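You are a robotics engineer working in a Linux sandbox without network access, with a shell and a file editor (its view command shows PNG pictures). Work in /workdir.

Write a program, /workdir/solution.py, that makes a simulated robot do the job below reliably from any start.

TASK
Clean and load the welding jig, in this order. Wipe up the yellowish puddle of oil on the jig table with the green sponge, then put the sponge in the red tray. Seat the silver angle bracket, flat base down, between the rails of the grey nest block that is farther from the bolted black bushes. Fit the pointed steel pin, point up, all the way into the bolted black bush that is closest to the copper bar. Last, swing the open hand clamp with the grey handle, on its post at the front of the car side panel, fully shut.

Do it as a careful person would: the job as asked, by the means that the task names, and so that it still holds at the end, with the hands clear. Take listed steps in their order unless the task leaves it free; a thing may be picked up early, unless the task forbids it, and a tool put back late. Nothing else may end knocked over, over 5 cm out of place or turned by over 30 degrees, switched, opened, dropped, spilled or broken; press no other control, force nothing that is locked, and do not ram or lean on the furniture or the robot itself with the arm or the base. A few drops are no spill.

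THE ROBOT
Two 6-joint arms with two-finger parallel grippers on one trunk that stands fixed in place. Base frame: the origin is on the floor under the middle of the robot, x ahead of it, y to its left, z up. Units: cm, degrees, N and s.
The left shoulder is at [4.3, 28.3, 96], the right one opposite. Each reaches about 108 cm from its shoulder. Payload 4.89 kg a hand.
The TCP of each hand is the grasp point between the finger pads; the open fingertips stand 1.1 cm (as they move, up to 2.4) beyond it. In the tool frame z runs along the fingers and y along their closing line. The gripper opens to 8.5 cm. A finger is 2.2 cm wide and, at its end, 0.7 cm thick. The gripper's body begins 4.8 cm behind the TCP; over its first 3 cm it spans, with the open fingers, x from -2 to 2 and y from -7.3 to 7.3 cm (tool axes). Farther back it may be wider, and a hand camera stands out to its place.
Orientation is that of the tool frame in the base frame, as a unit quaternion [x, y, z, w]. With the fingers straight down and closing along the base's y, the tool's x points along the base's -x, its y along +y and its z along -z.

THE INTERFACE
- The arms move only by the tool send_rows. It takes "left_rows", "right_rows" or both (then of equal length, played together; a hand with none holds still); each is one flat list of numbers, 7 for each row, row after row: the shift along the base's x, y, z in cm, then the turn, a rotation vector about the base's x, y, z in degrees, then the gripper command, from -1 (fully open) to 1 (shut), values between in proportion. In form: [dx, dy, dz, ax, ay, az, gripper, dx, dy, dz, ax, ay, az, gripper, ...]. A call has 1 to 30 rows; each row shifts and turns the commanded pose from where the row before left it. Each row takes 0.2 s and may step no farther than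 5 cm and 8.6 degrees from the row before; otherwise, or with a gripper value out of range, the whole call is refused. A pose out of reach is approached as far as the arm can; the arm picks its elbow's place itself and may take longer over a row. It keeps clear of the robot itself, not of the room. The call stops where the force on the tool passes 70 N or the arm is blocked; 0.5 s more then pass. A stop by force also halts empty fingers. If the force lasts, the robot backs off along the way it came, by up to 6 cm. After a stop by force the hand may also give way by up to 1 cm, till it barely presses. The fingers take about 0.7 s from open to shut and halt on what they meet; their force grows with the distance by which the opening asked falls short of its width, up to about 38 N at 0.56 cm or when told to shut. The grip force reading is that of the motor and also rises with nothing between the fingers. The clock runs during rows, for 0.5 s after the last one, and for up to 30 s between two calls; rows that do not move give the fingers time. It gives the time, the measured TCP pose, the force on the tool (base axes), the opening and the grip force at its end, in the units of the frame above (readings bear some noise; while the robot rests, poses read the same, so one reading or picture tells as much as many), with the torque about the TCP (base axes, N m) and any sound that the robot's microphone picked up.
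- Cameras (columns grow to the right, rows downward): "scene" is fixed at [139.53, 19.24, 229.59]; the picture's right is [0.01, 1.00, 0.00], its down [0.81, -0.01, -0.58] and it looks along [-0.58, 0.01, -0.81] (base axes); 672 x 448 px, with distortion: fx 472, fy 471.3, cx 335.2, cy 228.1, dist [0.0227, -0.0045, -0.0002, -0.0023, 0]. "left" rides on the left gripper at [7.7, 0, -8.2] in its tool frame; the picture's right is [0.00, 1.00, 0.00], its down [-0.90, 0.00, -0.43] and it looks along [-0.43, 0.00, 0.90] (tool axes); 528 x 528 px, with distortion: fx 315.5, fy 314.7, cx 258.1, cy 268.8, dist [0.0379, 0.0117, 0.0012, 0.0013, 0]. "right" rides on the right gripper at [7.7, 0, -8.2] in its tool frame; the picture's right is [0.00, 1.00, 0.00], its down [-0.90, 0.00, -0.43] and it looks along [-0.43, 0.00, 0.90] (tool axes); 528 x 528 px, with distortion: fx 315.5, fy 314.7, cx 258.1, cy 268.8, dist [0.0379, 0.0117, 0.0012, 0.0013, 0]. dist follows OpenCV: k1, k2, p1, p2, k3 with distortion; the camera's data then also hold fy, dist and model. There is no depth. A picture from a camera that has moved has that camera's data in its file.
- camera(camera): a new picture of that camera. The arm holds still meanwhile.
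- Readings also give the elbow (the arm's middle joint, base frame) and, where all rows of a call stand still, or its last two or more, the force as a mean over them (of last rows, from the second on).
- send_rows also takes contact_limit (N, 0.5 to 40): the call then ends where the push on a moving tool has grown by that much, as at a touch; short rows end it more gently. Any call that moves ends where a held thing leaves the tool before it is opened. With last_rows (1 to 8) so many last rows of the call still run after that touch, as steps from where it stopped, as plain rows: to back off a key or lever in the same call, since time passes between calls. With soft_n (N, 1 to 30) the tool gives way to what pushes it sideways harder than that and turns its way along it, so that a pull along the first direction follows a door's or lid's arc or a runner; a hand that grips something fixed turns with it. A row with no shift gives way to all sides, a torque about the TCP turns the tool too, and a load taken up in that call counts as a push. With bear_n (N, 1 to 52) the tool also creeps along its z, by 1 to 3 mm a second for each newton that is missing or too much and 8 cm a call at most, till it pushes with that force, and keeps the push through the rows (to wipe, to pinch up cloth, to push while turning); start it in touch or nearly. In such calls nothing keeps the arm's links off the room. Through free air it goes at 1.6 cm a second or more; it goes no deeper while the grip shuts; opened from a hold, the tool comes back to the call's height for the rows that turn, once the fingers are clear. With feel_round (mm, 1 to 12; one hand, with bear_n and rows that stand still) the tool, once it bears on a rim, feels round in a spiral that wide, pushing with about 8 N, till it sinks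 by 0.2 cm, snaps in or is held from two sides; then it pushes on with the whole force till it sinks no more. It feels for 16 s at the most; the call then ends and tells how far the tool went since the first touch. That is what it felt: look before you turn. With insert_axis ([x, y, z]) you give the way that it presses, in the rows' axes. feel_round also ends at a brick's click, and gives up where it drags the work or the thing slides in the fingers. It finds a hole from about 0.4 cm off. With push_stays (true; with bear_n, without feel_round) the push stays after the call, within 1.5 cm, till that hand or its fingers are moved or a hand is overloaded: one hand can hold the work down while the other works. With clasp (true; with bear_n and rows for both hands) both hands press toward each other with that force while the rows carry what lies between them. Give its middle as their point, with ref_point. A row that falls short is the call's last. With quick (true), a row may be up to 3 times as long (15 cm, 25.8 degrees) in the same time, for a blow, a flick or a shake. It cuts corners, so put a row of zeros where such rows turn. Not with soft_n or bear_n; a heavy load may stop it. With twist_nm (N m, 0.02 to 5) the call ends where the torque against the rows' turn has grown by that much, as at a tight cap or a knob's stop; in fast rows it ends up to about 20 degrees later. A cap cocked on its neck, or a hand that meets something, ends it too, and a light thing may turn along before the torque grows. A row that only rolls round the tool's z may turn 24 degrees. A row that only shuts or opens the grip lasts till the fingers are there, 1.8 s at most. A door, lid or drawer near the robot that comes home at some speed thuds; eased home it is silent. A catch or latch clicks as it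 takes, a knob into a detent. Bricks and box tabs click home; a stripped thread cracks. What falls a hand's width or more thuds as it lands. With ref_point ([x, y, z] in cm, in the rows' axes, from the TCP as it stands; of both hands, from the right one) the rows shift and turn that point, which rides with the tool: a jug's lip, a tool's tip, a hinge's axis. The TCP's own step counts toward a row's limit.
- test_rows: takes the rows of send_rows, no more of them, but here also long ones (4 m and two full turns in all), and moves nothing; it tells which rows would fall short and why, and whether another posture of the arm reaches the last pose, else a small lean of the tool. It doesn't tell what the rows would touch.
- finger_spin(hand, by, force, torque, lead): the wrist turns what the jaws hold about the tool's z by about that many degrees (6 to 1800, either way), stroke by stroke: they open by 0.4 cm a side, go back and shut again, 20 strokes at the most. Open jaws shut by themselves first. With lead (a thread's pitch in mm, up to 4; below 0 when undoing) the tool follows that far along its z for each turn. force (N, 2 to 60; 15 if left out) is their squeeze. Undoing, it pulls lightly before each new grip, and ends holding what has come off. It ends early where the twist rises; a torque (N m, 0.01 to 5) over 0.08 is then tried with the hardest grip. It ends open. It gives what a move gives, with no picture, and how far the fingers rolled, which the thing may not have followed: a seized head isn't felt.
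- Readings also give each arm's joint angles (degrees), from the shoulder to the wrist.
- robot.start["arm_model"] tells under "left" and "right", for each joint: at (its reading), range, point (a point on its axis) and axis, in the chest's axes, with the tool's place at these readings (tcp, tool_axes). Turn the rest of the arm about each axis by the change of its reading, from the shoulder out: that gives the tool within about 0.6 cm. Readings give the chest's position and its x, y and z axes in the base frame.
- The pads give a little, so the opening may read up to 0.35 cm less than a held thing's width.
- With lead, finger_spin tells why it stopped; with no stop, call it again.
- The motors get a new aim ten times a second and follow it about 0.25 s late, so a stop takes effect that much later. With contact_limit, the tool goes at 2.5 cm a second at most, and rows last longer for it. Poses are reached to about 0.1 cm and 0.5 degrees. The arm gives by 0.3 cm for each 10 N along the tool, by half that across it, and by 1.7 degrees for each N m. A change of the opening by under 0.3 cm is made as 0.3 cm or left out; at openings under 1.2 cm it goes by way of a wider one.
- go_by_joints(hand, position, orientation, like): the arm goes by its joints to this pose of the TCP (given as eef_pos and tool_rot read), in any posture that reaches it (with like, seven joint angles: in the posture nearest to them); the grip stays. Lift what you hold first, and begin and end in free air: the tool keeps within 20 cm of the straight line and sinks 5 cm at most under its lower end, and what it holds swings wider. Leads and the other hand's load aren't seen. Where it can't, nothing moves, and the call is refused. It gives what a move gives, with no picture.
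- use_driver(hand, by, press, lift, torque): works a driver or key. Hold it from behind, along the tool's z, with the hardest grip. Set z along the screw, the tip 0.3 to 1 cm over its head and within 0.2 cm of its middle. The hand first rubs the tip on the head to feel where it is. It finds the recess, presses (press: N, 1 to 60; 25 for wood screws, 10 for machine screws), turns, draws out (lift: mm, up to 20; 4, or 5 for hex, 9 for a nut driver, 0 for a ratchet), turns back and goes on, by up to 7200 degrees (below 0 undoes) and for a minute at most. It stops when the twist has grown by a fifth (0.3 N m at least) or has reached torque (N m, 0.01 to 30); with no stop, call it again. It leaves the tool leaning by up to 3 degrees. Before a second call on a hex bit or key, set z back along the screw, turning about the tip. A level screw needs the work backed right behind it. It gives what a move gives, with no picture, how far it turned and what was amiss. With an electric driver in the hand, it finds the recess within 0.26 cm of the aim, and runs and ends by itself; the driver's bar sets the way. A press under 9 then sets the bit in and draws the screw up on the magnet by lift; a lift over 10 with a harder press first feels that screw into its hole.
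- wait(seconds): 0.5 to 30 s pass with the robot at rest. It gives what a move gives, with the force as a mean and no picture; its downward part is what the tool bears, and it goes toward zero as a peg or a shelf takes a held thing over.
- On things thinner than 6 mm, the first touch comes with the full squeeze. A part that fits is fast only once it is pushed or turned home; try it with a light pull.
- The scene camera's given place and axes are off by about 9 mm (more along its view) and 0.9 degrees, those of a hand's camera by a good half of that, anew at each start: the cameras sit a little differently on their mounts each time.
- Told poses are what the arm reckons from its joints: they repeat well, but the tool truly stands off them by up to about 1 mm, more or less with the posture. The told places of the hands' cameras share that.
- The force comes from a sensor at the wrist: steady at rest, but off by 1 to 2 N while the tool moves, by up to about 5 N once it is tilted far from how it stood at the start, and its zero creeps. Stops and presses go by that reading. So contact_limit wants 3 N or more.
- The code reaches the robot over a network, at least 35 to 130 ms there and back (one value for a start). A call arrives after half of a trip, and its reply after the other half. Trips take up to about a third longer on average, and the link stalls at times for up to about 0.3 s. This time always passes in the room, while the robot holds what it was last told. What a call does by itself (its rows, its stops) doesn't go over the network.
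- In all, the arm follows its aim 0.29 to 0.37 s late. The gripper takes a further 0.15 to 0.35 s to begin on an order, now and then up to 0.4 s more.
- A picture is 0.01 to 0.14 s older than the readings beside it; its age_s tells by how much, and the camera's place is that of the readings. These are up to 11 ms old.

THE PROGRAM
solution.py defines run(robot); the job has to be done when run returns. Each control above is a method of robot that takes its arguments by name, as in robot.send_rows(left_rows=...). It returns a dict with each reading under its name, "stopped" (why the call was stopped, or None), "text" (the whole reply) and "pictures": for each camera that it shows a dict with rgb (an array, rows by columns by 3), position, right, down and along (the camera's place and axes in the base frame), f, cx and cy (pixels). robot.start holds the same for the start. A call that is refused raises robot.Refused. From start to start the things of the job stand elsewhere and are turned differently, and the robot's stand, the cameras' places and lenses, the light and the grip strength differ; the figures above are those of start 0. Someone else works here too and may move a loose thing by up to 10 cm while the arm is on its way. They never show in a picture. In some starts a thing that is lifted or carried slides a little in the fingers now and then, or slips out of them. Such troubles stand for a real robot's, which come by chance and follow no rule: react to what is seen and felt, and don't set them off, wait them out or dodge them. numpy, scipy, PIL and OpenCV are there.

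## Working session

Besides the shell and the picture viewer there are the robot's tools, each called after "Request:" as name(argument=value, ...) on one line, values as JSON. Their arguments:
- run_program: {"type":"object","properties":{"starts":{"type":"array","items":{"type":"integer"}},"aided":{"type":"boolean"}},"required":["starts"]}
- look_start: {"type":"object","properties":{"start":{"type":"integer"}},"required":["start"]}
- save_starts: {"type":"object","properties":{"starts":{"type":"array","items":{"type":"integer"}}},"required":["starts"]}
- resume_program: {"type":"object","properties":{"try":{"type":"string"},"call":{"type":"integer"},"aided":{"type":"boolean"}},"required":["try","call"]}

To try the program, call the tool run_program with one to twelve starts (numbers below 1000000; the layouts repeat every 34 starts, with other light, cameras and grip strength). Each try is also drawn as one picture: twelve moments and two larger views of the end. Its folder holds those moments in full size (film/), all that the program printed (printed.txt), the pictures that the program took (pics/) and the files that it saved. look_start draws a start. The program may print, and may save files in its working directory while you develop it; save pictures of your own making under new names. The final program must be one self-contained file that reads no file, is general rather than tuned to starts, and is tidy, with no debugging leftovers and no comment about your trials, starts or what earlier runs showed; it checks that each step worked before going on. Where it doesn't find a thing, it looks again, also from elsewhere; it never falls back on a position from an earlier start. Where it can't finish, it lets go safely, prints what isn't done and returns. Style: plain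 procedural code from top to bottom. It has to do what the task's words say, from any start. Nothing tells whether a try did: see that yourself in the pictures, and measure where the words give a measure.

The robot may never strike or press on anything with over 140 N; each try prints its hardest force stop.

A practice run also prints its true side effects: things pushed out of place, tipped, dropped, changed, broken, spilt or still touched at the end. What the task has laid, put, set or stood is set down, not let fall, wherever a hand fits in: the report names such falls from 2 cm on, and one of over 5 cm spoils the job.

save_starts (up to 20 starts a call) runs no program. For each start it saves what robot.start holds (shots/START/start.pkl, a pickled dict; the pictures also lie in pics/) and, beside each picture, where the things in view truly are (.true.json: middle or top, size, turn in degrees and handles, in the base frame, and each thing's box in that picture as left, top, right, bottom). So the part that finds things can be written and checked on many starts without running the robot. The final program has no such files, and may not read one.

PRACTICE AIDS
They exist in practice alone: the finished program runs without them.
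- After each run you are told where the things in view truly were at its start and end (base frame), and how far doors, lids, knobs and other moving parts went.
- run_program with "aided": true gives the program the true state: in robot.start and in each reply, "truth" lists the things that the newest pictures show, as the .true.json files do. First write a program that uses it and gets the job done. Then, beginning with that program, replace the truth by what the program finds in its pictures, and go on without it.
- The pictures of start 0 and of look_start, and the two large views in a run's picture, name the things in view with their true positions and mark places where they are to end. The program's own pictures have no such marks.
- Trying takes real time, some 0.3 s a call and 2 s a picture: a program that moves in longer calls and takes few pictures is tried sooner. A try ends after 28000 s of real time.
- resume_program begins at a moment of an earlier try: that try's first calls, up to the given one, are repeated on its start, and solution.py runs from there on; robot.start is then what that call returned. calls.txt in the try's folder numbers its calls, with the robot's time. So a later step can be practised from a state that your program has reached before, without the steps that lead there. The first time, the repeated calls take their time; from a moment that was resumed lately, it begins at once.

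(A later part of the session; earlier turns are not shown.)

```bash
cd /workdir && wc -l src/*.py && cat mk.sh && cat src/00_head.py src/10_models.py src/11_things.py
```

```text
  106 src/00_head.py
   55 src/10_models.py
   78 src/11_things.py
  157 src/20_vision.py
   74 src/21_colour.py
   53 src/22_scan.py
  263 src/30_arm.py
  159 src/40_survey.py
  149 src/50_find.py
  183 src/60_handle.py
   76 src/65_grips.py
  148 src/70_wipe.py
  110 src/75_parts.py
  131 src/80_clamp.py
   58 src/90_run.py
 1800 total
#!/bin/bash
cd /workdir; if [ "$1" = final ]; then cat src/*.py > solution.py; else cat src/*.py dev/rec.py $1 > solution.py; fi; python3 -m py_compile solution.py
"""Clean and load the welding jig: wipe the oil, seat the bracket, fit the pin, shut the clamp.

Lengths are in cm, angles in degrees, places in the robot's base frame. A pose is a pair
(position, rotation matrix). Things are found by fitting the edges of simple solid models
to the camera pictures.
"""
import itertools

import cv2
import numpy as np
from scipy.optimize import least_squares
from scipy.spatial import ConvexHull
from scipy.spatial.transform import Rotation

X, Y, Z = np.eye(3)
FINGERS_DOWN = np.diag([-1.0, 1.0, -1.0])
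CAMERA_ON_TOOL = np.array([7.7, 0.0, -8.2])
CAMERA_TILT = 25.5
HAND_BALLS = np.array([[0, 0, -24.2, 6], [0, 0, -12, 4.5], [*CAMERA_ON_TOOL, 2.5],
                       [0, 4, -5.5, 3.5], [0, -4, -5.5, 3.5], [0, 4, -0.5, 2.2], [0, -4, -0.5, 2.2]])
FULL_OPENING = 8.5
CRUISING_HEIGHT = 12.5
ATTEMPTS = 10

state = {}


class Trouble(Exception):
    """A step cannot be finished."""


class Mishap(Trouble):
    """A thing has been moved or has slipped out of the fingers, so the attempt begins anew."""


# ---------------------------------------------------------------- geometry

def unit(vector):
    return np.asarray(vector, float) / np.linalg.norm(vector)


def flat(vector):
    return np.array([vector[0], vector[1], 0.0])


def at_height(point, height):
    return np.array([point[0], point[1], height], float)


def turn(vector):
    """Rotation matrix of a rotation vector in degrees."""
    return cv2.Rodrigues(np.radians(np.asarray(vector, float)))[0]


def turn_vector(matrix):
    return Rotation.from_matrix(matrix).as_rotvec(degrees=True)


def heading(vector):
    return np.degrees(np.arctan2(vector[1], vector[0]))


def direction(angle):
    return turn(angle * Z)[:, 0]


def angle_between(a, b):
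    return np.degrees(np.arccos(np.clip(unit(a) @ unit(b), -1, 1)))


def wrap(angle, period=360):
    return (angle + period / 2) % period - period / 2


def swing(a, b):
    """Smallest rotation that takes direction a to direction b."""
    axis = np.cross(a, b)
    return turn(axis / (np.linalg.norm(axis) + 1e-12) * angle_between(a, b))


def compose(a, b):
    return a[0] + a[1] @ b[0], a[1] @ b[1]


def invert(pose):
    return -pose[1].T @ pose[0], pose[1].T


def placed(points, pose):
    return points @ pose[1].T + pose[0]


def shifted(pose, shift):
    return pose[0] + shift, pose[1]


def tool_turn(yaw, lean=0.0, lean_toward=None):
    """Tool pointing down with its camera looking along yaw, then leant toward a heading."""
    toward = direction(yaw if lean_toward is None else lean_toward)
    return turn(np.cross(toward, Z) * lean) @ turn(yaw * Z) @ FINGERS_DOWN


def fingertip_reach(opening):
    """How far the fingertips stand beyond the TCP at this opening."""
    return np.sqrt(32.66 - (opening / 2 - 0.55) ** 2) - 3.255


# ---------------------------------------------------------------- solid models

def box(xs, ys, zs):
    return np.array(list(itertools.product(xs, ys, zs)), float)


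def lathe(profile, centre=(0, 0), sides=24, phase=0):
    """Solid of revolution about z from (radius, height) pairs."""
    angles = np.radians(phase + np.arange(sides) * 360 / sides)
    return np.array([[centre[0] + r * np.cos(a), centre[1] + r * np.sin(a), z]
                     for r, z in profile for a in angles])


def make_model(solids, spacing=0.3):
    """Sample the edges of convex solids, each with its tangent and the two faces that meet there."""
    samples, hulls = [], []
    for corners in solids:
        hull = ConvexHull(corners)
        faces = hull.equations
        hulls.append(np.unique(faces.round(5), axis=0))
        for face, neighbours in enumerate(hull.neighbors):
            for k, other in enumerate(neighbours):
                if other < face or faces[face, :3] @ faces[other, :3] > 0.9999:
                    continue
                a, b = corners[np.delete(hull.simplices[face], k)]
                length = np.linalg.norm(b - a)
                count = max(1, round(length / spacing))
                samples += [[*(a + (b - a) * (i + 0.5) / count), *unit(b - a), *faces[face], *faces[other],
                             length / count] for i in range(count)]
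    samples = np.array(samples)
    return dict(points=samples[:, :3], tangents=samples[:, 3:6], face_a=samples[:, 6:10],
                face_b=samples[:, 10:14], lengths=samples[:, 14], hulls=hulls, corners=np.vstack(solids),
                crease=np.sum(samples[:, 6:9] * samples[:, 10:13], axis=1) < 0.75)


def hidden(model, points, eye):
    """Which points lie behind the model as seen from eye (all in the model's frame)."""
    result = np.zeros(len(points), bool)
    for faces in model["hulls"]:
        near = points @ faces[:, :3].T + faces[:, 3] + 0.01
        rate = faces[:, :3] @ eye + faces[:, 3] + 0.01 - near
        crossing = -near / np.where(np.abs(rate) < 1e-9, 1e-9, rate)
        enters = np.where(rate < 0, crossing, 0).max(axis=1)
        leaves = np.where(rate >= 0, crossing, 1).min(axis=1)
        result |= enters < leaves
    return result


def visible_edges(model, eye):
    front_a = model["face_a"][:, :3] @ eye + model["face_a"][:, 3] > 0
    front_b = model["face_b"][:, :3] @ eye + model["face_b"][:, 3] > 0
    index = np.flatnonzero((front_a != front_b) | (front_a & model["crease"]))
    return index[~hidden(model, model["points"][index], eye)]


def nest_model():
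    """Origin at the blue dot on the floor of the pocket, x along the pocket."""
    solids = [box((-5.91, 5.91), (-5.03, 5.03), (-NEST_HEIGHT, 0)), lathe([(0.6, 0), (0.6, 0.05)])]
    for side in (-1, 1):
        solids.append(box((side * 4.13, side * 5.55), (-2.93, 2.93), (0, RAIL_HEIGHT)))
        solids.append(box((-2.84, 2.84), (side * 2.8, side * 4.14), (0, RAIL_HEIGHT)))
        solids += [lathe([(0.53, 0), (0.53, 0.48)], (side * 4.9, y), 12) for y in (-4.02, 4.02)]
    return make_model(solids)


def bracket_model():
    """Origin in the middle of the underside, x along the wall, the wall at +y."""
    solids = [box((-4, 4), (-2.5, 2.5), (0, 0.3)), box((-4, 4), (2.33, 2.5), (0.3, 3.6))]
    for side in (-1, 1):
        solids.append(np.array([[side * x, y, z] for x in (3.83, 4.04) for y, z in ((-1.06, 0.3), (2.33, 0.3), (2.33, 3.2))]))
        solids.append(lathe([(0.75, 0.3), (0.75, 0.82)], (side * 2, -0.24), 6, -15))
        solids.append(lathe([(0.38, 0.82), (0.38, 0.84)], (side * 2, -0.24), 6, -15))
    return make_model(solids, 0.2)


def without_long_edges(model):
    """The model less its edges along x, which are rounded on the bracket and too soft for close work."""
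    keep = np.abs(model["tangents"][:, 0]) < 0.999
    return {key: value if key in ("hulls", "corners") else value[keep] for key, value in model.items()}


def pin_model():
    """Origin in the middle of the foot, z toward the point."""
    return make_model([lathe([(0.78, 0), (0.78, 3.1)]), lathe([(1.28, 3.1), (1.28, 3.6)]),
                       lathe([(0.9, 3.6), (0.9, 6.45), (0.3, 8.03)])], 0.2)


def bush_model():
    """Origin on the table, y through the two bolts."""
    return make_model([lathe([(1.97, 0), (1.97, BUSH_HEIGHT)]), lathe([(0.88, BUSH_HEIGHT), (0.88, BUSH_HEIGHT + 0.02)]),
                       box((-0.92, 0.92), (-3.42, 3.42), (0, 0.6))]
                      + [lathe([(0.45, 0.6), (0.45, 1.0)], (0, y), 12) for y in (-2.75, 2.75)])


def sponge_model():
    rounded = [(0.3 + 0.6 * np.sin(angle), 1.7 + side * (1.1 + 0.6 * np.cos(angle)))
               for angle in np.radians([0, 30, 60, 90]) for side in (-1, 1)]
    return make_model([np.vstack([lathe(rounded, (x, y), 12) for x in (-3.94, 3.94) for y in (-2.4, 2.4)])], 0.5)


def tray_model():
    solids = [box((-10, 10), (-5, 5), (0, TRAY_FLOOR))]
    for side in (-1, 1):
        solids.append(box((-10, 10), (side * 4.7, side * 5), (TRAY_FLOOR, TRAY_HEIGHT)))
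        solids.append(box((side * 9.7, side * 10), (-4.7, 4.7), (TRAY_FLOOR, TRAY_HEIGHT)))
        solids.append(box((side * 10, side * 10.6), (-4, 4), (2.4, 2.8)))
    return make_model(solids, 0.7)


def clamp_model():
    """The swinging part: origin on the pivot, z along the hinge, x along the handle; shutting turns x toward y."""
    grip = lathe([(0.85, 9.1), (1.42, 9.9), (1.42, 18.05), (1.05, 18.9), (0.4, 19.25)], sides=16)[:, [2, 0, 1]]
    stem = lathe([(0.8, 3), (0.8, 9.1)], sides=16)[:, [2, 0, 1]]
    lever = np.array([[x, y, z] for z in (-1.3, 1.3)
                      for x, y in ((2.5, -2.5), (2.5, 2.4), (11.65, -2.5), (19.45, -0.55), (19.45, 2.4))])
    pad = box((15.15, 18.95), (2.4, 4.85), (-1.5, 1.5))
    solids = [grip, stem, lever @ turn(68.8 * Z).T, pad @ turn(68.8 * Z).T]
    for side in (-1, 1):
        solids.append(lathe([(3.85, side * 1.65), (3.85, side * 2.95)]))
        solids.append(lathe([(1.6, side * 2.95), (1.6, side * 4.3)], sides=12))
    return make_model(solids, 0.6)


NEST_HEIGHT, RAIL_HEIGHT, BUSH_HEIGHT, TRAY_HEIGHT, TRAY_FLOOR = 3.0, 1.2, 3.0, 3.0, 0.3
HANDLE_OPEN, HANDLE_SHUT = 34.0, 109.0
NEST, BRACKET, PIN, BUSH = nest_model(), bracket_model(), pin_model(), bush_model()
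SPONGE, TRAY, CLAMP = sponge_model(), tray_model(), clamp_model()
COPPER = make_model([box((-7.5, 7.5), (-2.5, 2.5), (0, 2.5))], 0.7)
BACK_OF_JIG = make_model([box((-150, 150), (14, 100), (20, 50))], 100)
CLAMP_POST = make_model([box((-5, 5), (-8, 14), (-47, 4))], 100)
MODELS = {"tray": TRAY, "sponge": SPONGE, "bracket": BRACKET, "pin": PIN}
CLOSE_MODELS = {"bracket": without_long_edges(BRACKET), "pin": PIN}
```

```bash
cd /workdir && cat src/20_vision.py src/21_colour.py src/22_scan.py
```

```text
# ---------------------------------------------------------------- cameras

def make_view(name, picture):
    """A picture with its camera's data and the maps that the edge search needs."""
    left, _, right = np.linalg.svd(np.array([picture["right"], picture["down"], picture["along"]]).T)
    rgb = np.asarray(picture["rgb"], np.float32)
    smooth = cv2.GaussianBlur(np.sqrt(rgb + 12) * 24, (0, 0), 0.8)
    slopes = np.dstack([cv2.Sobel(smooth, cv2.CV_32F, 1, 0, ksize=1), cv2.Sobel(smooth, cv2.CV_32F, 0, 1, ksize=1)]) / 2
    return dict(name=name, rgb=rgb, slopes=slopes, told=(np.array(picture["position"], float), left @ right),
                focal=np.array([picture["f"], picture.get("fy", picture["f"])]),
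                centre=np.array([picture["cx"], picture["cy"]]),
                dist=np.array(picture.get("dist", np.zeros(5)), float),
                clear=np.ones(rgb.shape[:2], np.uint8))


def camera_pose(view, mount=None):
    """The told pose of the camera, corrected by the measured error of its mount."""
    mount = state["mounts"][view["name"]] if mount is None else mount
    return compose(view["told"], (mount[:3], turn(mount[3:])))


def project(view, points, mount=None):
    eye, axes = camera_pose(view, mount)
    local = (np.asarray(points) - eye) @ axes
    depth = np.maximum(local[..., 2], 0.1)
    x, y = np.clip(local[..., 0] / depth, -3, 3), np.clip(local[..., 1] / depth, -3, 3)
    k1, k2, p1, p2, k3 = view["dist"]
    r2 = np.minimum(x * x + y * y, 2.5)
    radial = 1 + r2 * (k1 + r2 * (k2 + r2 * k3))
    return np.stack([x * radial + 2 * p1 * x * y + p2 * (r2 + 2 * x * x),
                     y * radial + p1 * (r2 + 2 * y * y) + 2 * p2 * x * y], axis=-1) * view["focal"] + view["centre"]


def rays(view, pixels):
    eye, axes = camera_pose(view)
    ideal = (np.reshape(pixels, (-1, 1, 2)) - view["centre"]) / view["focal"]
    ideal = cv2.undistortPoints(ideal, np.eye(3), view["dist"]).reshape(-1, 2)
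    along = np.c_[ideal, np.ones(len(ideal))] @ axes.T
    return eye, along / np.linalg.norm(along, axis=1, keepdims=True)


def on_level(view, pixels, height):
    eye, along = rays(view, pixels)
    return eye + along * (height - eye[2]) / np.minimum(along[:, 2:], -1e-3)


def sample(image, pixels):
    """Image values at an array (rows by columns by 2) of pixel places; zero outside."""
    return cv2.remap(image, pixels.astype(np.float32), None, cv2.INTER_LINEAR)


def in_sight(view, points):
    pixels = project(view, np.atleast_2d(points))
    return sample(view["clear"], pixels[None])[0] > 0


def cover(view, corners, margin=5):
    """Mark the part of a picture that a convex solid hides."""
    outline = cv2.convexHull(project(view, corners).round().astype(np.int32))
    cv2.fillConvexPoly(view["clear"], outline, 0)
    cv2.polylines(view["clear"], [outline], True, 0, margin)


def cover_gripper(view, tool, opening):
    half, tip = opening / 2, fingertip_reach(opening)
    solids = [box((-2, 2), (-3.8, 3.8), (-7.5, -4.8))]
    for side in (-1, 1):
        solids.append(box((-1.1, 1.1), (side * half, side * (half + 0.75)), (tip - 3.8, tip)))
        solids.append(box((-1.4, 1.4), (side * (half + 0.3), side * (half + 1.5)), (tip - 5.5, tip - 2.2)))
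        solids.append(np.vstack([box((-1.9, 1.9), (side * half, side * (half + 2.8)), (tip - 4.6, tip - 5.5)),
                                 box((-1.9, 1.9), (side * 0.9, side * 6.5), (-8.0,))]))
    for corners in solids:
        cover(view, corners @ tool[1].T + tool[0])
    view["clear"][:3] = view["clear"][-3:] = view["clear"][:, :3] = view["clear"][:, -3:] = 0


# ---------------------------------------------------------------- fitting models to edges

def outline(model, pose, view, others=()):
    """Visible edge samples of a placed model: model points, pixels, image normals and weights."""
    eye = camera_pose(view)[0]
    index = visible_edges(model, (eye - pose[0]) @ pose[1])
    world = model["points"][index] @ pose[1].T + pose[0]
    keep = np.ones(len(index), bool) if view["clear"] is None or not len(index) else in_sight(view, world)
    for other, (place, axes) in others:
        keep &= ~hidden(other, (world - place) @ axes, (eye - place) @ axes)
    index, world = index[keep], world[keep]
    pixels = project(view, world)
    along = (project(view, world + 0.05 * model["tangents"][index] @ pose[1].T) - pixels) / 0.05
    scale = np.linalg.norm(along, axis=1) + 1e-9
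    normals = np.c_[-along[:, 1], along[:, 0]] / scale[:, None]
    return model["points"][index], pixels, normals, scale * model["lengths"][index]


def edge_strength(view, pixels, normals):
    """Contrast across the normals, less the contrast along them, at pixels (samples by steps by 2)."""
    tangents = np.c_[normals[:, 1], -normals[:, 0]]
    slopes = sum(np.dstack([sample(view["slopes"][..., k:k + 3], pixels + shift * tangents[:, None]) for k in (0, 3)])
                 for shift in (-1.3, 0, 1.3)) / 3
    across = slopes[..., :3] * normals[:, None, :1] + slopes[..., 3:] * normals[:, None, 1:]
    along = slopes[..., :3] * tangents[:, None, :1] + slopes[..., 3:] * tangents[:, None, 1:]
    return np.sqrt(np.mean(across ** 2, axis=2)), np.sqrt(np.mean(along ** 2, axis=2))


def match_edges(view, pixels, normals, reach):
    """Distance along each normal to the likeliest edge in the picture, and how clear that edge is (0 to 1)."""
    steps = np.arange(-reach - 1, reach + 1.01, 0.5)
    across, along = edge_strength(view, pixels[:, None] + steps[:, None] * normals[:, None], normals)
    clarity = np.clip((across - 1.5 * along - 0.5) / (across + 3), 0, 1)
    peaks = (across[:, 1:-1] >= across[:, :-2]) & (across[:, 1:-1] > across[:, 2:])
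    merit = peaks * clarity[:, 1:-1] * np.exp(-0.5 * (steps[1:-1] / (0.7 * reach)) ** 2)
    rows, best = np.arange(len(pixels)), merit.argmax(axis=1) + 1
    before, peak, after = across[rows, best - 1], across[rows, best], across[rows, best + 1]
    fine = np.clip(0.5 * (after - before) / np.maximum(2 * peak - before - after, 1e-6), -0.5, 0.5)
    return steps[best] + 0.5 * fine, clarity[rows, best] * (merit.max(axis=1) > 0)


def fit(model, pose, views, freedom, reaches=(6, 4, 3, 2, 2), others=()):
    """Refine a pose on the edges in the views; returns it with the share of its outline that was found.

    Each row of freedom is a way in which the pose may change (shift and turn, base axes).
    """
    freedom = np.array(freedom, float)
    score = 0.0
    for reach in reaches:
        slopes, gaps, weights, lengths = [], [], [], []
        for view in views:
            points, pixels, normals, length = outline(model, pose, view, others)
            if len(points) < 5:
                continue
            gap, clarity = match_edges(view, pixels, normals, reach)
            arms = points @ pose[1].T
            moves = [way[:3] + np.cross(np.radians(way[3:]), arms) for way in freedom]
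            slopes.append(np.array([np.sum((project(view, pose[0] + arms + 0.01 * move) - pixels) * normals, axis=1)
                                    for move in moves]).T / 0.01)
            gaps.append(gap), weights.append(clarity), lengths.append(length)
        if not gaps:
            return pose, 0.0
        slopes, gaps, weights, lengths = map(np.concatenate, (slopes, gaps, weights, lengths))
        step = np.zeros(len(freedom))
        for _ in range(6):
            trust = weights * lengths / (1 + ((gaps - slopes @ step) / (0.3 * reach)) ** 2)
            step = np.linalg.solve(slopes.T @ (slopes * trust[:, None]) + 2 * np.eye(len(step)),
                                   slopes.T @ (trust * gaps))
        change = step @ freedom
        pose = pose[0] + change[:3], turn(change[3:]) @ pose[1]
        found = np.minimum(2 * weights, 1) * np.exp(-0.5 * (gaps - slopes @ step) ** 2)
        score = found @ lengths / (lengths.sum() + 30)
    return pose, score


SLIDING = np.eye(6)[[0, 1]]
SHIFTING = np.eye(6)[[0, 1, 2]]
ON_TABLE = np.eye(6)[[0, 1, 5]]
LEVEL = np.eye(6)[[0, 1, 2, 5]]
ANY_WAY = np.eye(6)


# ---------------------------------------------------------------- colours

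def tints(view):
    """Redness, blueness and brightness of each pixel, as logarithms relative to the pale background."""
    if "tints" not in view:
        levels = np.log(cv2.GaussianBlur(view["rgb"], (0, 0), 0.8) + 8)
        maps = np.dstack([levels[..., 0] - levels[..., 1], levels[..., 2] - levels[..., 1], levels[..., 1]])
        seen = maps[view["clear"] > 0]
        low, high = np.percentile(seen[:, 2], (45, 85))
        view["tints"] = maps - np.median(seen[(seen[:, 2] >= low) & (seen[:, 2] <= high)], axis=0)
    return view["tints"]


def colour_mask(view, colour):
    red, blue, bright = np.moveaxis(tints(view), 2, 0)
    if colour == "green":
        mask = (red < -0.2) & (blue < -0.3) & (bright < -0.2)
    elif colour == "red":
        mask = (red > 0.95) & (blue > -0.75)
    elif colour == "copper":
        mask = (red > 0.33) & (red < 0.95) & (blue < -0.18) & (blue > -0.8) & (bright > -1.0)
    elif colour == "cyan":
        mask = (red < -0.42) & (blue > 0) & (bright > -0.45)
    else:
        mask = (bright < -1.0) & (np.abs(red) < 0.5) & (np.abs(blue) < 0.4)
    return (mask & (view["clear"] > 0)).astype(np.uint8)


def blobs(view, colour, least=20):
    """Patches of a colour, largest first, each with its border and whether it is wholly in sight."""
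    borders, _ = cv2.findContours(cv2.morphologyEx(colour_mask(view, colour), cv2.MORPH_CLOSE, np.ones((3, 3))),
                                  cv2.RETR_EXTERNAL, cv2.CHAIN_APPROX_NONE)
    inner = cv2.erode(view["clear"], np.ones((5, 5)), borderValue=0)
    found = []
    for border in borders:
        moments, border = cv2.moments(border), border[:, 0]
        if moments["m00"] >= least:
            found.append(dict(area=moments["m00"], border=border.astype(float),
                              middle=np.array([moments["m10"], moments["m01"]]) / moments["m00"],
                              whole=inner[border[:, 1], border[:, 0]].all()))
    return sorted(found, key=lambda blob: -blob["area"])


def meeting_point(sightings):
    """The point nearest to the rays of (view, pixel) pairs, and how far the worst ray misses it."""
    lines = [rays(view, pixel) for view, pixel in sightings]
    across = [np.eye(3) - np.outer(along, along) for _, along in lines]
    point = np.linalg.lstsq(sum(across), sum(m @ eye for m, (eye, _) in zip(across, lines)), rcond=None)[0]
    return point, max(np.linalg.norm(m @ (point - eye)) for m, (eye, _) in zip(across, lines))


def spot_in_space(views, colour, area):
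    """Where two cameras agree on a patch of this colour and of about this area (cm2)."""
    best, place = 3.0, None
    for first, second in itertools.combinations(views, 2):
        for a, b in itertools.product(blobs(first, colour)[:6], blobs(second, colour)[:6]):
            sightings = [(first, a["middle"]), (second, b["middle"])]
            point, miss = meeting_point(sightings)
            offsets = [point - view["told"][0] for view in (first, second)]
            sizes = [blob["area"] * (np.linalg.norm(offset) / view["focal"][0]) ** 2
                     for view, blob, offset in zip((first, second), (a, b), offsets)]
            cost = (0.5 * miss + np.abs(np.log(np.array(sizes) / area)).sum() + 10 / (1 + angle_between(*offsets))
                    + 0.7 * (not a["whole"]) + 0.7 * (not b["whole"]))
            if cost < best and offsets[0][2] < 0 and offsets[1][2] < 0 and np.linalg.norm(point[:2]) < 130:
                best, place = cost, point
    return place


def lay_patch(view, blob, height):
    """Centre, heading, length and width of the rectangle around a patch that lies at this height."""
    centre, (a, b), angle = cv2.minAreaRect(on_level(view, blob["border"], height)[:, :2].astype(np.float32))
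    return at_height(centre, height), angle + 90 * (b > a), max(a, b), min(a, b)


# ---------------------------------------------------------------- searching for a model

def edge_maps(view, slack):
    """For 8 edge directions: how well an edge within slack pixels of each pixel fits that direction."""
    if ("edges", slack) not in view:
        maps = []
        for angle in np.arange(8) * np.pi / 8:
            along_x, along_y = view["slopes"][..., :3], view["slopes"][..., 3:]
            across = np.sqrt(np.mean((along_x * np.cos(angle) + along_y * np.sin(angle)) ** 2, axis=2))
            along = np.sqrt(np.mean((along_y * np.cos(angle) - along_x * np.sin(angle)) ** 2, axis=2))
            clarity = cv2.blur(np.clip((across - 1.2 * along - 0.8) / (across + 2), 0, 1).astype(np.float32), (3, 3))
            maps.append(cv2.dilate(clarity, cv2.getStructuringElement(cv2.MORPH_ELLIPSE, (2 * slack + 1,) * 2)))
        maps = np.array(maps)
        view["edges", slack] = np.where(view["clear"] > 0, maps - 0.7 * maps.mean(axis=0), 0).astype(np.float32)
    return view["edges", slack]


def scan(model, pose, views, shifts, step):
    """How well the model's outline lies on edges for each of the shifts (a grid of this step) from pose."""
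    total = np.zeros(len(shifts), np.float32)
    for view in views:
        points, _, normals, lengths = outline(model, pose, dict(view, clear=None))
        if len(points) < 5:
            continue
        chosen = np.searchsorted(np.cumsum(lengths), (np.arange(70) + 0.5) / 70 * lengths.sum())
        world = points[chosen] @ pose[1].T + pose[0]
        pixels = project(view, world)
        rates = np.stack([project(view, world + axis) - project(view, world - axis) for axis in np.eye(3)], axis=1) / 2
        slack = int(np.clip(0.6 * step * view["focal"][0] / np.linalg.norm(pose[0] - view["told"][0]), 1, 6))
        maps = edge_maps(view, slack)
        bins = np.round(np.arctan2(normals[chosen, 1], normals[chosen, 0]) * 8 / np.pi).astype(int) % 8
        places = (pixels[:, None] + shifts @ rates + 0.5).astype(np.int32)
        total += maps[bins[:, None], np.clip(places[..., 1], 0, maps.shape[1] - 1),
                      np.clip(places[..., 0], 0, maps.shape[2] - 1)].mean(axis=0)
    return total / len(views)


def grid(step, *halves):
    return np.array(list(itertools.product(*[np.arange(-int(half / step), int(half / step) + 1) * step
                                             for half in halves])), float)


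def search(model, guesses, views, shifts, step, freedom, keep=6, allowed=lambda pose: True):
    """Scan round each guessed pose and refine the best hits; returns (pose, score) pairs, best first."""
    hits = []
    for guess in guesses:
        scores = scan(model, guess, views, shifts, step)
        hits.append((scores.max(), shifted(guess, shifts[scores.argmax()])))
    hits = [pose for _, pose in sorted(hits, key=lambda hit: -hit[0]) if allowed(pose)][:keep]
    results = [fit(model, pose, views, freedom) for pose in hits]
    return sorted([result for result in results if allowed(result[0])], key=lambda result: -result[1])
```

```bash
cd /workdir && cat src/30_arm.py src/40_survey.py
```

```text
# ---------------------------------------------------------------- the arms' reach

def read_arm(start, hand):
    """The six moving joints of an arm in the base frame, from the robot's own model."""
    model = start["arm_model"][hand]
    chest, axes = np.array(start["chest position"]), np.array(start["chest axes"])
    moving = [k for k, (low, high) in enumerate(model["range"]) if high > low]
    return dict(moving=moving, at=np.array(model["at"])[moving], limits=np.array(model["range"])[moving],
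                points=np.array(model["point"])[moving] @ axes + chest,
                axes=np.array([unit(model["axis"][k]) for k in moving]) @ axes,
                tool=(np.array(model["tcp"]) @ axes + chest,
                      Rotation.from_matrix((np.array(model["tool_axes"]) @ axes).T).as_matrix()))


def arm_chain(hand, joints):
    """Tool pose, joint places and joint axes at these joint angles."""
    arm = state["arms"][hand]
    moved, points, axes = (np.zeros(3), np.eye(3)), [], []
    for point, axis, change in zip(arm["points"], arm["axes"], joints - arm["at"]):
        points.append(moved[0] + moved[1] @ point)
        axes.append(moved[1] @ axis)
        rotation = turn(axis * change)
        moved = compose(moved, (point - rotation @ point, rotation))
    return compose(moved, arm["tool"]), np.array(points), np.array(axes)


def solve_arm(hand, pose, joints):
    """Joint angles near the given ones that reach pose, with the joints' places; None if there are none."""
    for _ in range(15):
        tool, points, axes = arm_chain(hand, joints)
        error = np.r_[pose[0] - tool[0], 20 * cv2.Rodrigues(pose[1] @ tool[1].T)[0].ravel()]
        if np.linalg.norm(error) < 0.1:
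            return joints, points
        rates = np.c_[np.cross(axes, tool[0] - points), 20 * axes]
        step = np.degrees(np.linalg.solve(rates @ rates.T + 0.5 * np.eye(6), rates @ error))
        joints = joints + step * min(1, 20 / np.abs(step).max())
    return None


def joint_ease(hand, joints):
    """Degrees to the nearest joint limit, to the stretched elbow or to the straight wrist."""
    limits = state["arms"][hand]["limits"]
    return min((joints - limits[:, 0]).min(), (limits[:, 1] - joints).min(), joints[2] - 12,
               abs(wrap(joints[4], 180)) - 10)


def gap_to(obstacles, points):
    """Distance (a lower bound) from each point to the nearest of the placed models."""
    gaps = np.full(len(points), 99.0)
    for model, (place, axes) in obstacles:
        local = (points - place) @ axes
        for faces in model["hulls"]:
            gaps = np.minimum(gaps, (local @ faces[:, :3].T + faces[:, 3]).max(axis=1))
    return gaps


def arm_balls(pose, joint_places):
    """Centres and radii of balls round the forearm, the wrist and the camera; the last four are the fingers."""
    centres = np.vstack([np.linspace(joint_places[2], joint_places[3], 5), joint_places[4:], placed(HAND_BALLS[:, :3], pose)])
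    return centres, np.r_[np.full(7, 6.0), HAND_BALLS[:, 3]]


def room_gap(balls, other_arm):
    """Least distance from an arm to the table, the posts, the car panel and the other arm."""
    centres, radii = balls
    to_room = np.minimum(centres[:, 2] - state["table"], gap_to(state["room"], centres)) - radii
    to_arm = np.linalg.norm(centres[:, None] - other_arm[0], axis=2) - radii[:, None] - other_arm[1]
    return min(to_room[:-4].min(), to_arm.min() - 2)


def between(start, goal, step=4.0, other_way=False):
    """Poses along the straight line to goal, with the tool's lean and its spin blended separately."""
    leans, spins = [], []
    for _, axes in (start, goal):
        lean = swing(-Z, axes[:, 2])
        leans.append(turn_vector(lean))
        spins.append(heading((lean.T @ axes @ FINGERS_DOWN)[:, 0]))
    spin = wrap(spins[1] - spins[0])
    spin -= 360 * np.sign(spin) * other_way
    count = int(max(np.linalg.norm(goal[0] - start[0]) / step,
                    (abs(spin) + np.linalg.norm(leans[1] - leans[0])) / 7.5)) + 1
    return [(start[0] + (goal[0] - start[0]) * share,
             turn(leans[0] + (leans[1] - leans[0]) * share) @ turn((spins[0] + spin * share) * Z) @ FINGERS_DOWN)
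            for share in np.arange(1, count + 1) / count]


def follow(hand, poses, joints):
    """The arm's least ease along these poses (below zero: it cannot go there) and its last joint angles."""
    other = "left" if hand == "right" else "right"
    ease, other_arm = 99.0, arm_balls(*arm_chain(other, joint_angles(other))[:2])
    for pose in poses:
        solved = solve_arm(hand, pose, joints)
        if solved is None:
            return -99.0, joints
        joints = solved[0]
        here = min(joint_ease(hand, joints), 8 * room_gap(arm_balls(pose, solved[1]), other_arm))
        ease = min(ease, here)
        if here < -5:
            break
    return ease, joints


def plan(hand, stops, step=4.0):
    """A path from where the hand is through the stops, with its ease at and after the first stop."""
    pose, joints, path, least = state["aims"][hand], joint_angles(hand), [], 99.0
    for number, stop in enumerate(stops):
        for other_way in (False, True):
            leg = between(pose, stop, step, other_way)
            ease, reached = follow(hand, leg, joints)
            if ease > -5 or angle_between(pose[1][:, 0], stop[1][:, 0]) < 5:
                break
        if number == 0 and ease > -5:
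            ease = follow(hand, [stop], reached)[0]
        pose, joints, path, least = stop, reached, path + leg, min(least, ease)
        if least < 0:
            break
    return path, least


def rows_along(hand, path):
    rows = []
    for before, after in zip([state["aims"][hand]] + path, path):
        rows += [*(after[0] - before[0]), *turn_vector(after[1] @ before[1].T), state["grips"][hand]]
    return {hand + "_rows": [float(value) for value in rows]}


def robot_allows(hand, path):
    """Ask the robot whether the arm keeps clear of its own body along a path."""
    picks = np.unique(np.linspace(0, len(path) - 1, 30).round().astype(int))
    try:
        return "fall short" not in state["robot"].test_rows(**rows_along(hand, [path[k] for k in picks]))["text"]
    except state["robot"].Refused:
        return False


def easiest(hand, options, enough=15):
    """Of several lists of stops, in order of liking, the first that is easy for the arm, else the easiest."""
    harder = []
    for stops in options:
        path, ease = plan(hand, stops, 8.0)
        if ease >= enough and robot_allows(hand, path):
            return stops
        if 0 < ease < enough:
            harder.append((ease, stops, path))
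    for _, stops, path in sorted(harder, key=lambda option: -option[0]):
        if robot_allows(hand, path):
            return stops
    return None


# ---------------------------------------------------------------- moving

def note(reply):
    state["readings"].update(reply)
    state["heard"] += [line for line in reply["text"].splitlines() if line.startswith("heard")]
    return reply


def tool_pose(hand):
    readings = state["readings"]
    return np.array(readings[hand + "_eef_pos"]), Rotation.from_quat(readings[hand + "_tool_rot"]).as_matrix()


def held_pose(hand):
    return compose(tool_pose(hand), state["grasp"])


def joint_angles(hand):
    return np.array(state["readings"][hand + "_joint angles"])[state["arms"][hand]["moving"]]


def opening(hand):
    return state["readings"][hand + "_gripper_width"]


def tool_force(hand):
    return np.array(state["readings"][hand + "_contact_force"])


def send(hand, path, **options):
    """Play a list of poses; returns why the hand stopped on the way, or None."""
    for first in range(0, len(path), 30):
        part, start = path[first:first + 30], state["aims"][hand]
        reply = note(state["robot"].send_rows(**rows_along(hand, part), **options))
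        stopped = reply["stopped"] or ("out of reach" if "out of reach" in reply["text"] else None)
        measured, state["aims"][hand] = tool_pose(hand), part[-1]
        if stopped and "row's line" in stopped and np.allclose(start[1], part[-1][1], atol=1e-3):
            line = unit(part[-1][0] - start[0])
            state["aims"][hand] = shifted(start, line * (line @ (measured[0] - start[0])))
        elif stopped or "bear_n" in options or "soft_n" in options:
            state["aims"][hand] = measured
        if stopped and "left the tool" in stopped:
            raise Mishap("the held thing slipped out")
        if stopped:
            return stopped
    return None


def move(hand, goal, step=3.0, **options):
    """A short straight move; returns why the hand stopped on the way, or None."""
    return send(hand, between(state["aims"][hand], goal, step), **options)


def travel(hand, *stops, step=4.0):
    """A free move through the stops, which has to be within reach and has to arrive."""
    path, ease = plan(hand, stops, step)
    if ease < -5:
        raise Trouble("a place is out of the arm's reach")
    stopped = send(hand, path)
    if stopped:
        raise Trouble(f"the {hand} hand did not arrive: {stopped}")


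def set_opening(hand, width):
    state["grips"][hand] = float(np.clip(1 - 2 * width / FULL_OPENING, -1, 1))
    send(hand, [state["aims"][hand]])


def view_of(name, picture):
    view = make_view(name, picture)
    if name in state["arms"]:
        cover_gripper(view, tool_pose(name), opening(name))
        if state["held"] == "sponge":
            cover(view, placed(SPONGE["corners"], held_pose(name)), 15)
    return view


def look(name):
    """A new picture, with the parts that the gripper hides marked."""
    return view_of(name, state["robot"].camera(camera=name)["pictures"][name])


def looking_pose(target, axes, distance, ahead=-12.0):
    """Tool pose that shows target from this distance, ahead degrees below the middle of the picture."""
    angle = np.radians(CAMERA_TILT + ahead)
    return target - axes @ (CAMERA_ON_TOOL + distance * np.array([-np.sin(angle), 0, np.cos(angle)])), axes


def outward(hand, point):
    """Heading from the arm's foot to a point."""
    return heading(point - state["arms"][hand]["points"][0])


def rise(hand, height):
    here = state["aims"][hand]
    if here[0][2] < height - 0.1:
        move(hand, (at_height(here[0], height), here[1]))


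def look_at(hand, target, distance, yaw, lean=0, ahead=-12.0):
    """Take a picture of target from the reachable pose that is nearest to this yaw and lean."""
    rise(hand, state["table"] + CRUISING_HEIGHT - 2)
    options = []
    for more, twist in sorted(itertools.product((0, 15, 30, 45), (0, 25, -25, 50, -50)), key=lambda o: o[0] + abs(o[1])):
        pose = looking_pose(target, tool_turn(yaw + twist, lean + more, outward(hand, target)), distance, ahead)
        options.append([(at_height(pose[0], max(pose[0][2], state["table"] + CRUISING_HEIGHT)), pose[1])])
    stops = easiest(hand, options, 8)
    if stops is None:
        raise Trouble("no reachable place to look from")
    travel(hand, *stops)
    return look(hand)


# ---------------------------------------------------------------- the survey

def first_look(views):
    """Rough places of the sponge and the tray, from the pictures of all cameras."""
    for hand, twist in ((None, 0), ("right", 0), ("left", 0), ("right", 45), ("left", -45), ("right", -90), ("left", 90)):
        if hand:
            place, axes = state["aims"][hand]
            travel(hand, (place + Z * (twist == 0), turn(twist * Z) @ axes))
            views = views + [look(hand)] + [look("scene")] * (twist == 0)
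        sponge, tray = spot_in_space(views, "green", 62), spot_in_space(views, "red", 210)
        if sponge is not None and tray is not None and abs(sponge[2] - tray[2]) < 10:
            return sponge, tray
    raise Trouble("the sponge and the tray are not in sight")


def overview(hand, ends, back):
    """Pictures from high above the front strip of the table, between two of its places."""
    return [look_at(hand, at_height(place + 12 * direction(back), state["table"]), 46, back, 0, -10) for place in ends]


def blue_dots(view):
    """Pixels of the small blue dots, to a fraction of a pixel."""
    dots = []
    redness = tints(view)[..., 0]
    for blob in blobs(view, "cyan", 3):
        if blob["whole"] and blob["area"] < 900:
            patch = cv2.circle(np.zeros(redness.shape, np.uint8), blob["middle"].round().astype(int).tolist(),
                               int(np.sqrt(blob["area"]) + 3), 1, -1) > 0
            depth = np.clip((np.percentile(redness[patch], 70) - redness[patch]) / np.ptp(redness[patch]) - 0.25, 0, 0.4)
            dots.append(np.average(np.argwhere(patch), axis=0, weights=depth + 1e-9)[::-1])
    return dots


def find_nests(views):
    """Both nest blocks, by the blue dots in their pockets."""
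    points = []
    for first, second in itertools.combinations(views, 2):
        for a, b in itertools.product(blue_dots(first), blue_dots(second)):
            point, miss = meeting_point([(first, a), (second, b)])
            if miss < 1.0 and abs(point[2] - state["table"] - NEST_HEIGHT) < 8 \
                    and all(np.linalg.norm(point - other) > 8 for other in points):
                points.append(point)
    return points


def calibrate(hand, views, dots):
    """Find the error of the hand camera's mount, and the dots' true places, from many views of the dots."""
    sightings = [(view, k, pixel) for view in views for pixel in blue_dots(view) for k, dot in enumerate(dots)
                 if np.linalg.norm(on_level(view, pixel, dot[2])[0] - dot) < 4]

    def misfit(values):
        places = values[6:].reshape(-1, 3)
        errors = [(project(view, places[k], values[:6]) - pixel) * np.linalg.norm(places[k] - view["told"][0])
                  / view["focal"][0] / 0.04 for view, k, pixel in sightings]
        return np.r_[np.ravel(errors), values[:6] / 0.5, (places[0, 2] - places[1, 2]) / 0.05]

    result = least_squares(misfit, np.r_[state["mounts"][hand], np.ravel(dots)], loss="soft_l1", f_scale=2)
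    state["mounts"][hand] = result.x[:6]
    dots = result.x[6:].reshape(-1, 3)
    state["table"] = dots[:, 2].mean() - NEST_HEIGHT - 0.05
    return dots, len(sightings), np.median(np.abs(result.fun)) * 0.04


def away_from_robot(a, b):
    """Heading, square to the line through two places, that leads away from the robot."""
    square = np.cross(b - a, Z)
    return heading(square * np.sign(square @ a))


def fit_nest(dot, views):
    near = [view for view in views if in_sight(view, dot)[0]]
    guesses = [(dot - 0.05 * Z, turn(yaw * Z)) for yaw in range(0, 180, 6)]
    return search(NEST, guesses, near, grid(0.4, 0, 0, 0), 0.4, ON_TABLE, keep=3)[0]


def find_copper(views):
    for view in views:
        for blob in blobs(view, "copper", 200):
            centre, yaw, length, width = lay_patch(view, blob, state["table"] + 2.5)
            if blob["whole"] and 12 < length < 20 and 3.5 < width < 9:
                return fit(COPPER, (at_height(centre, state["table"]), turn(yaw * Z)), [view], ON_TABLE, (9, 6, 3))[0]
    return None


def find_bushes(views, middle):
    """The black bushes that are bolted to the table, found among the dark patches."""
    places, bushes = [], []
    for view in views:
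        dark = cv2.distanceTransform(cv2.morphologyEx(colour_mask(view, "black"), cv2.MORPH_CLOSE, np.ones((3, 3))),
                                     cv2.DIST_L2, 5)
        for pixel in np.argwhere((dark > 5) & (dark == cv2.dilate(dark, np.ones((15, 15))))):
            place = on_level(view, pixel[::-1], state["table"] + 2)[0]
            distance = np.linalg.norm(place - view["told"][0])
            if distance < 75 and -35 < (place - middle) @ direction(state["back"]) < 12 \
                    and 1.3 < dark[tuple(pixel)] * distance / view["focal"][0] < 3.0 \
                    and all(np.linalg.norm(place - other) > 2.5 for other in places):
                places.append(place)
    for place in places:
        near = sorted([view for view in views if in_sight(view, place)[0]],
                      key=lambda view: np.linalg.norm(place - view["told"][0]))[:3]
        guesses = [(at_height(place, state["table"]), turn(yaw * Z)) for yaw in range(0, 180, 15)]
        pose, score = search(BUSH, guesses, near, grid(0.25, 2, 2, 0), 0.25, ON_TABLE, keep=3)[0]
        trace("bush", pose[0], score) if score > 0.3 else 0
        if score > 0.45 and all(np.linalg.norm(pose[0] - other[0]) > 3 for other in bushes):
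            bushes.append(pose)
    return bushes


def survey(first_views):
    """Find the fixed parts of the jig and calibrate the camera of the hand that works on the table."""
    sponge, tray = first_look(first_views)
    state["table"] = sponge[2] - 2
    hand = min(state["arms"], key=lambda name: np.linalg.norm(state["arms"][name]["points"][0] - sponge))
    back, along = away_from_robot(sponge, tray), unit(flat(sponge - tray))
    views = overview(hand, [(sponge + tray) / 2, sponge + 8 * along], back)
    dots = find_nests(views)
    for place in (sponge - 10 * along, sponge + 22 * along, tray):
        if len(dots) < 2:
            views += overview(hand, [place], back)
            dots = find_nests(views)
    if len(dots) != 2:
        raise Trouble("the two nest blocks were not found")

    state["table"] = np.mean(dots, axis=0)[2] - NEST_HEIGHT
    back = away_from_robot(*dots)
    dots.sort(key=lambda dot: np.linalg.norm(dot - state["arms"][hand]["points"][0]))
    state["room"] = [(BACK_OF_JIG, (at_height(dots[0], state["table"]), turn((back - 90) * Z)))]
    close = [look_at(hand, dots[k], distance, back + twist, lean, ahead) for k, distance, twist, lean, ahead in (
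        (1, 24, 0, 25, -20), (1, 23, -80, 0, -10), (0, 24, -150, 20, 0), (0, 22, 0, 35, -5), (0, 24, 60, 0, -22))]
    dots, count, error = calibrate(hand, views + close, dots)
    trace("calibration", state["mounts"][hand], dots.ravel(), count, error)
    if count < 6 or error > 0.1:
        raise Trouble("the hand camera could not be calibrated")
    state["back"] = away_from_robot(*dots)
    nests = [fit_nest(dot, close)[0] for dot in dots]

    views += close
    middle, along = dots.mean(axis=0), unit(dots[1] - dots[0])
    for place in (middle, dots[1] + 16 * along, dots[0] - 16 * along, dots[1] + 30 * along):
        views.append(look_at(hand, at_height(place, state["table"]), 36, state["back"], 10))
        copper, bushes = find_copper(views), find_bushes(views, middle)
        if copper is not None and len(bushes) >= 2:
            break
    if copper is None or not bushes:
        raise Trouble("the copper bar or the bushes were not found")
    bushes.sort(key=lambda bush: np.linalg.norm(bush[0] - copper[0]))
    nests.sort(key=lambda nest: -min(np.linalg.norm(nest[0] - bush[0]) for bush in bushes))
    state["fixed"] = [(COPPER, copper)] + [(NEST, nest) for nest in nests] + [(BUSH, bush) for bush in bushes]
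    state["strip"] = [at_height(middle - 20 * direction(state["back"]) + shift * along, state["table"])
                      for shift in (-32, 0, 28)]
    state["front"] = at_height(middle + 11 * direction(state["back"]), state["table"] + 46)
    state["things"] = {"sponge": (sponge, np.eye(3)), "tray": (tray, np.eye(3))}
    for name in MODELS:
        found = recognise(name, views[:2])
        if found:
            state["things"][name] = found[0]
    return hand, nests[0], bushes[0], views[:2]
```

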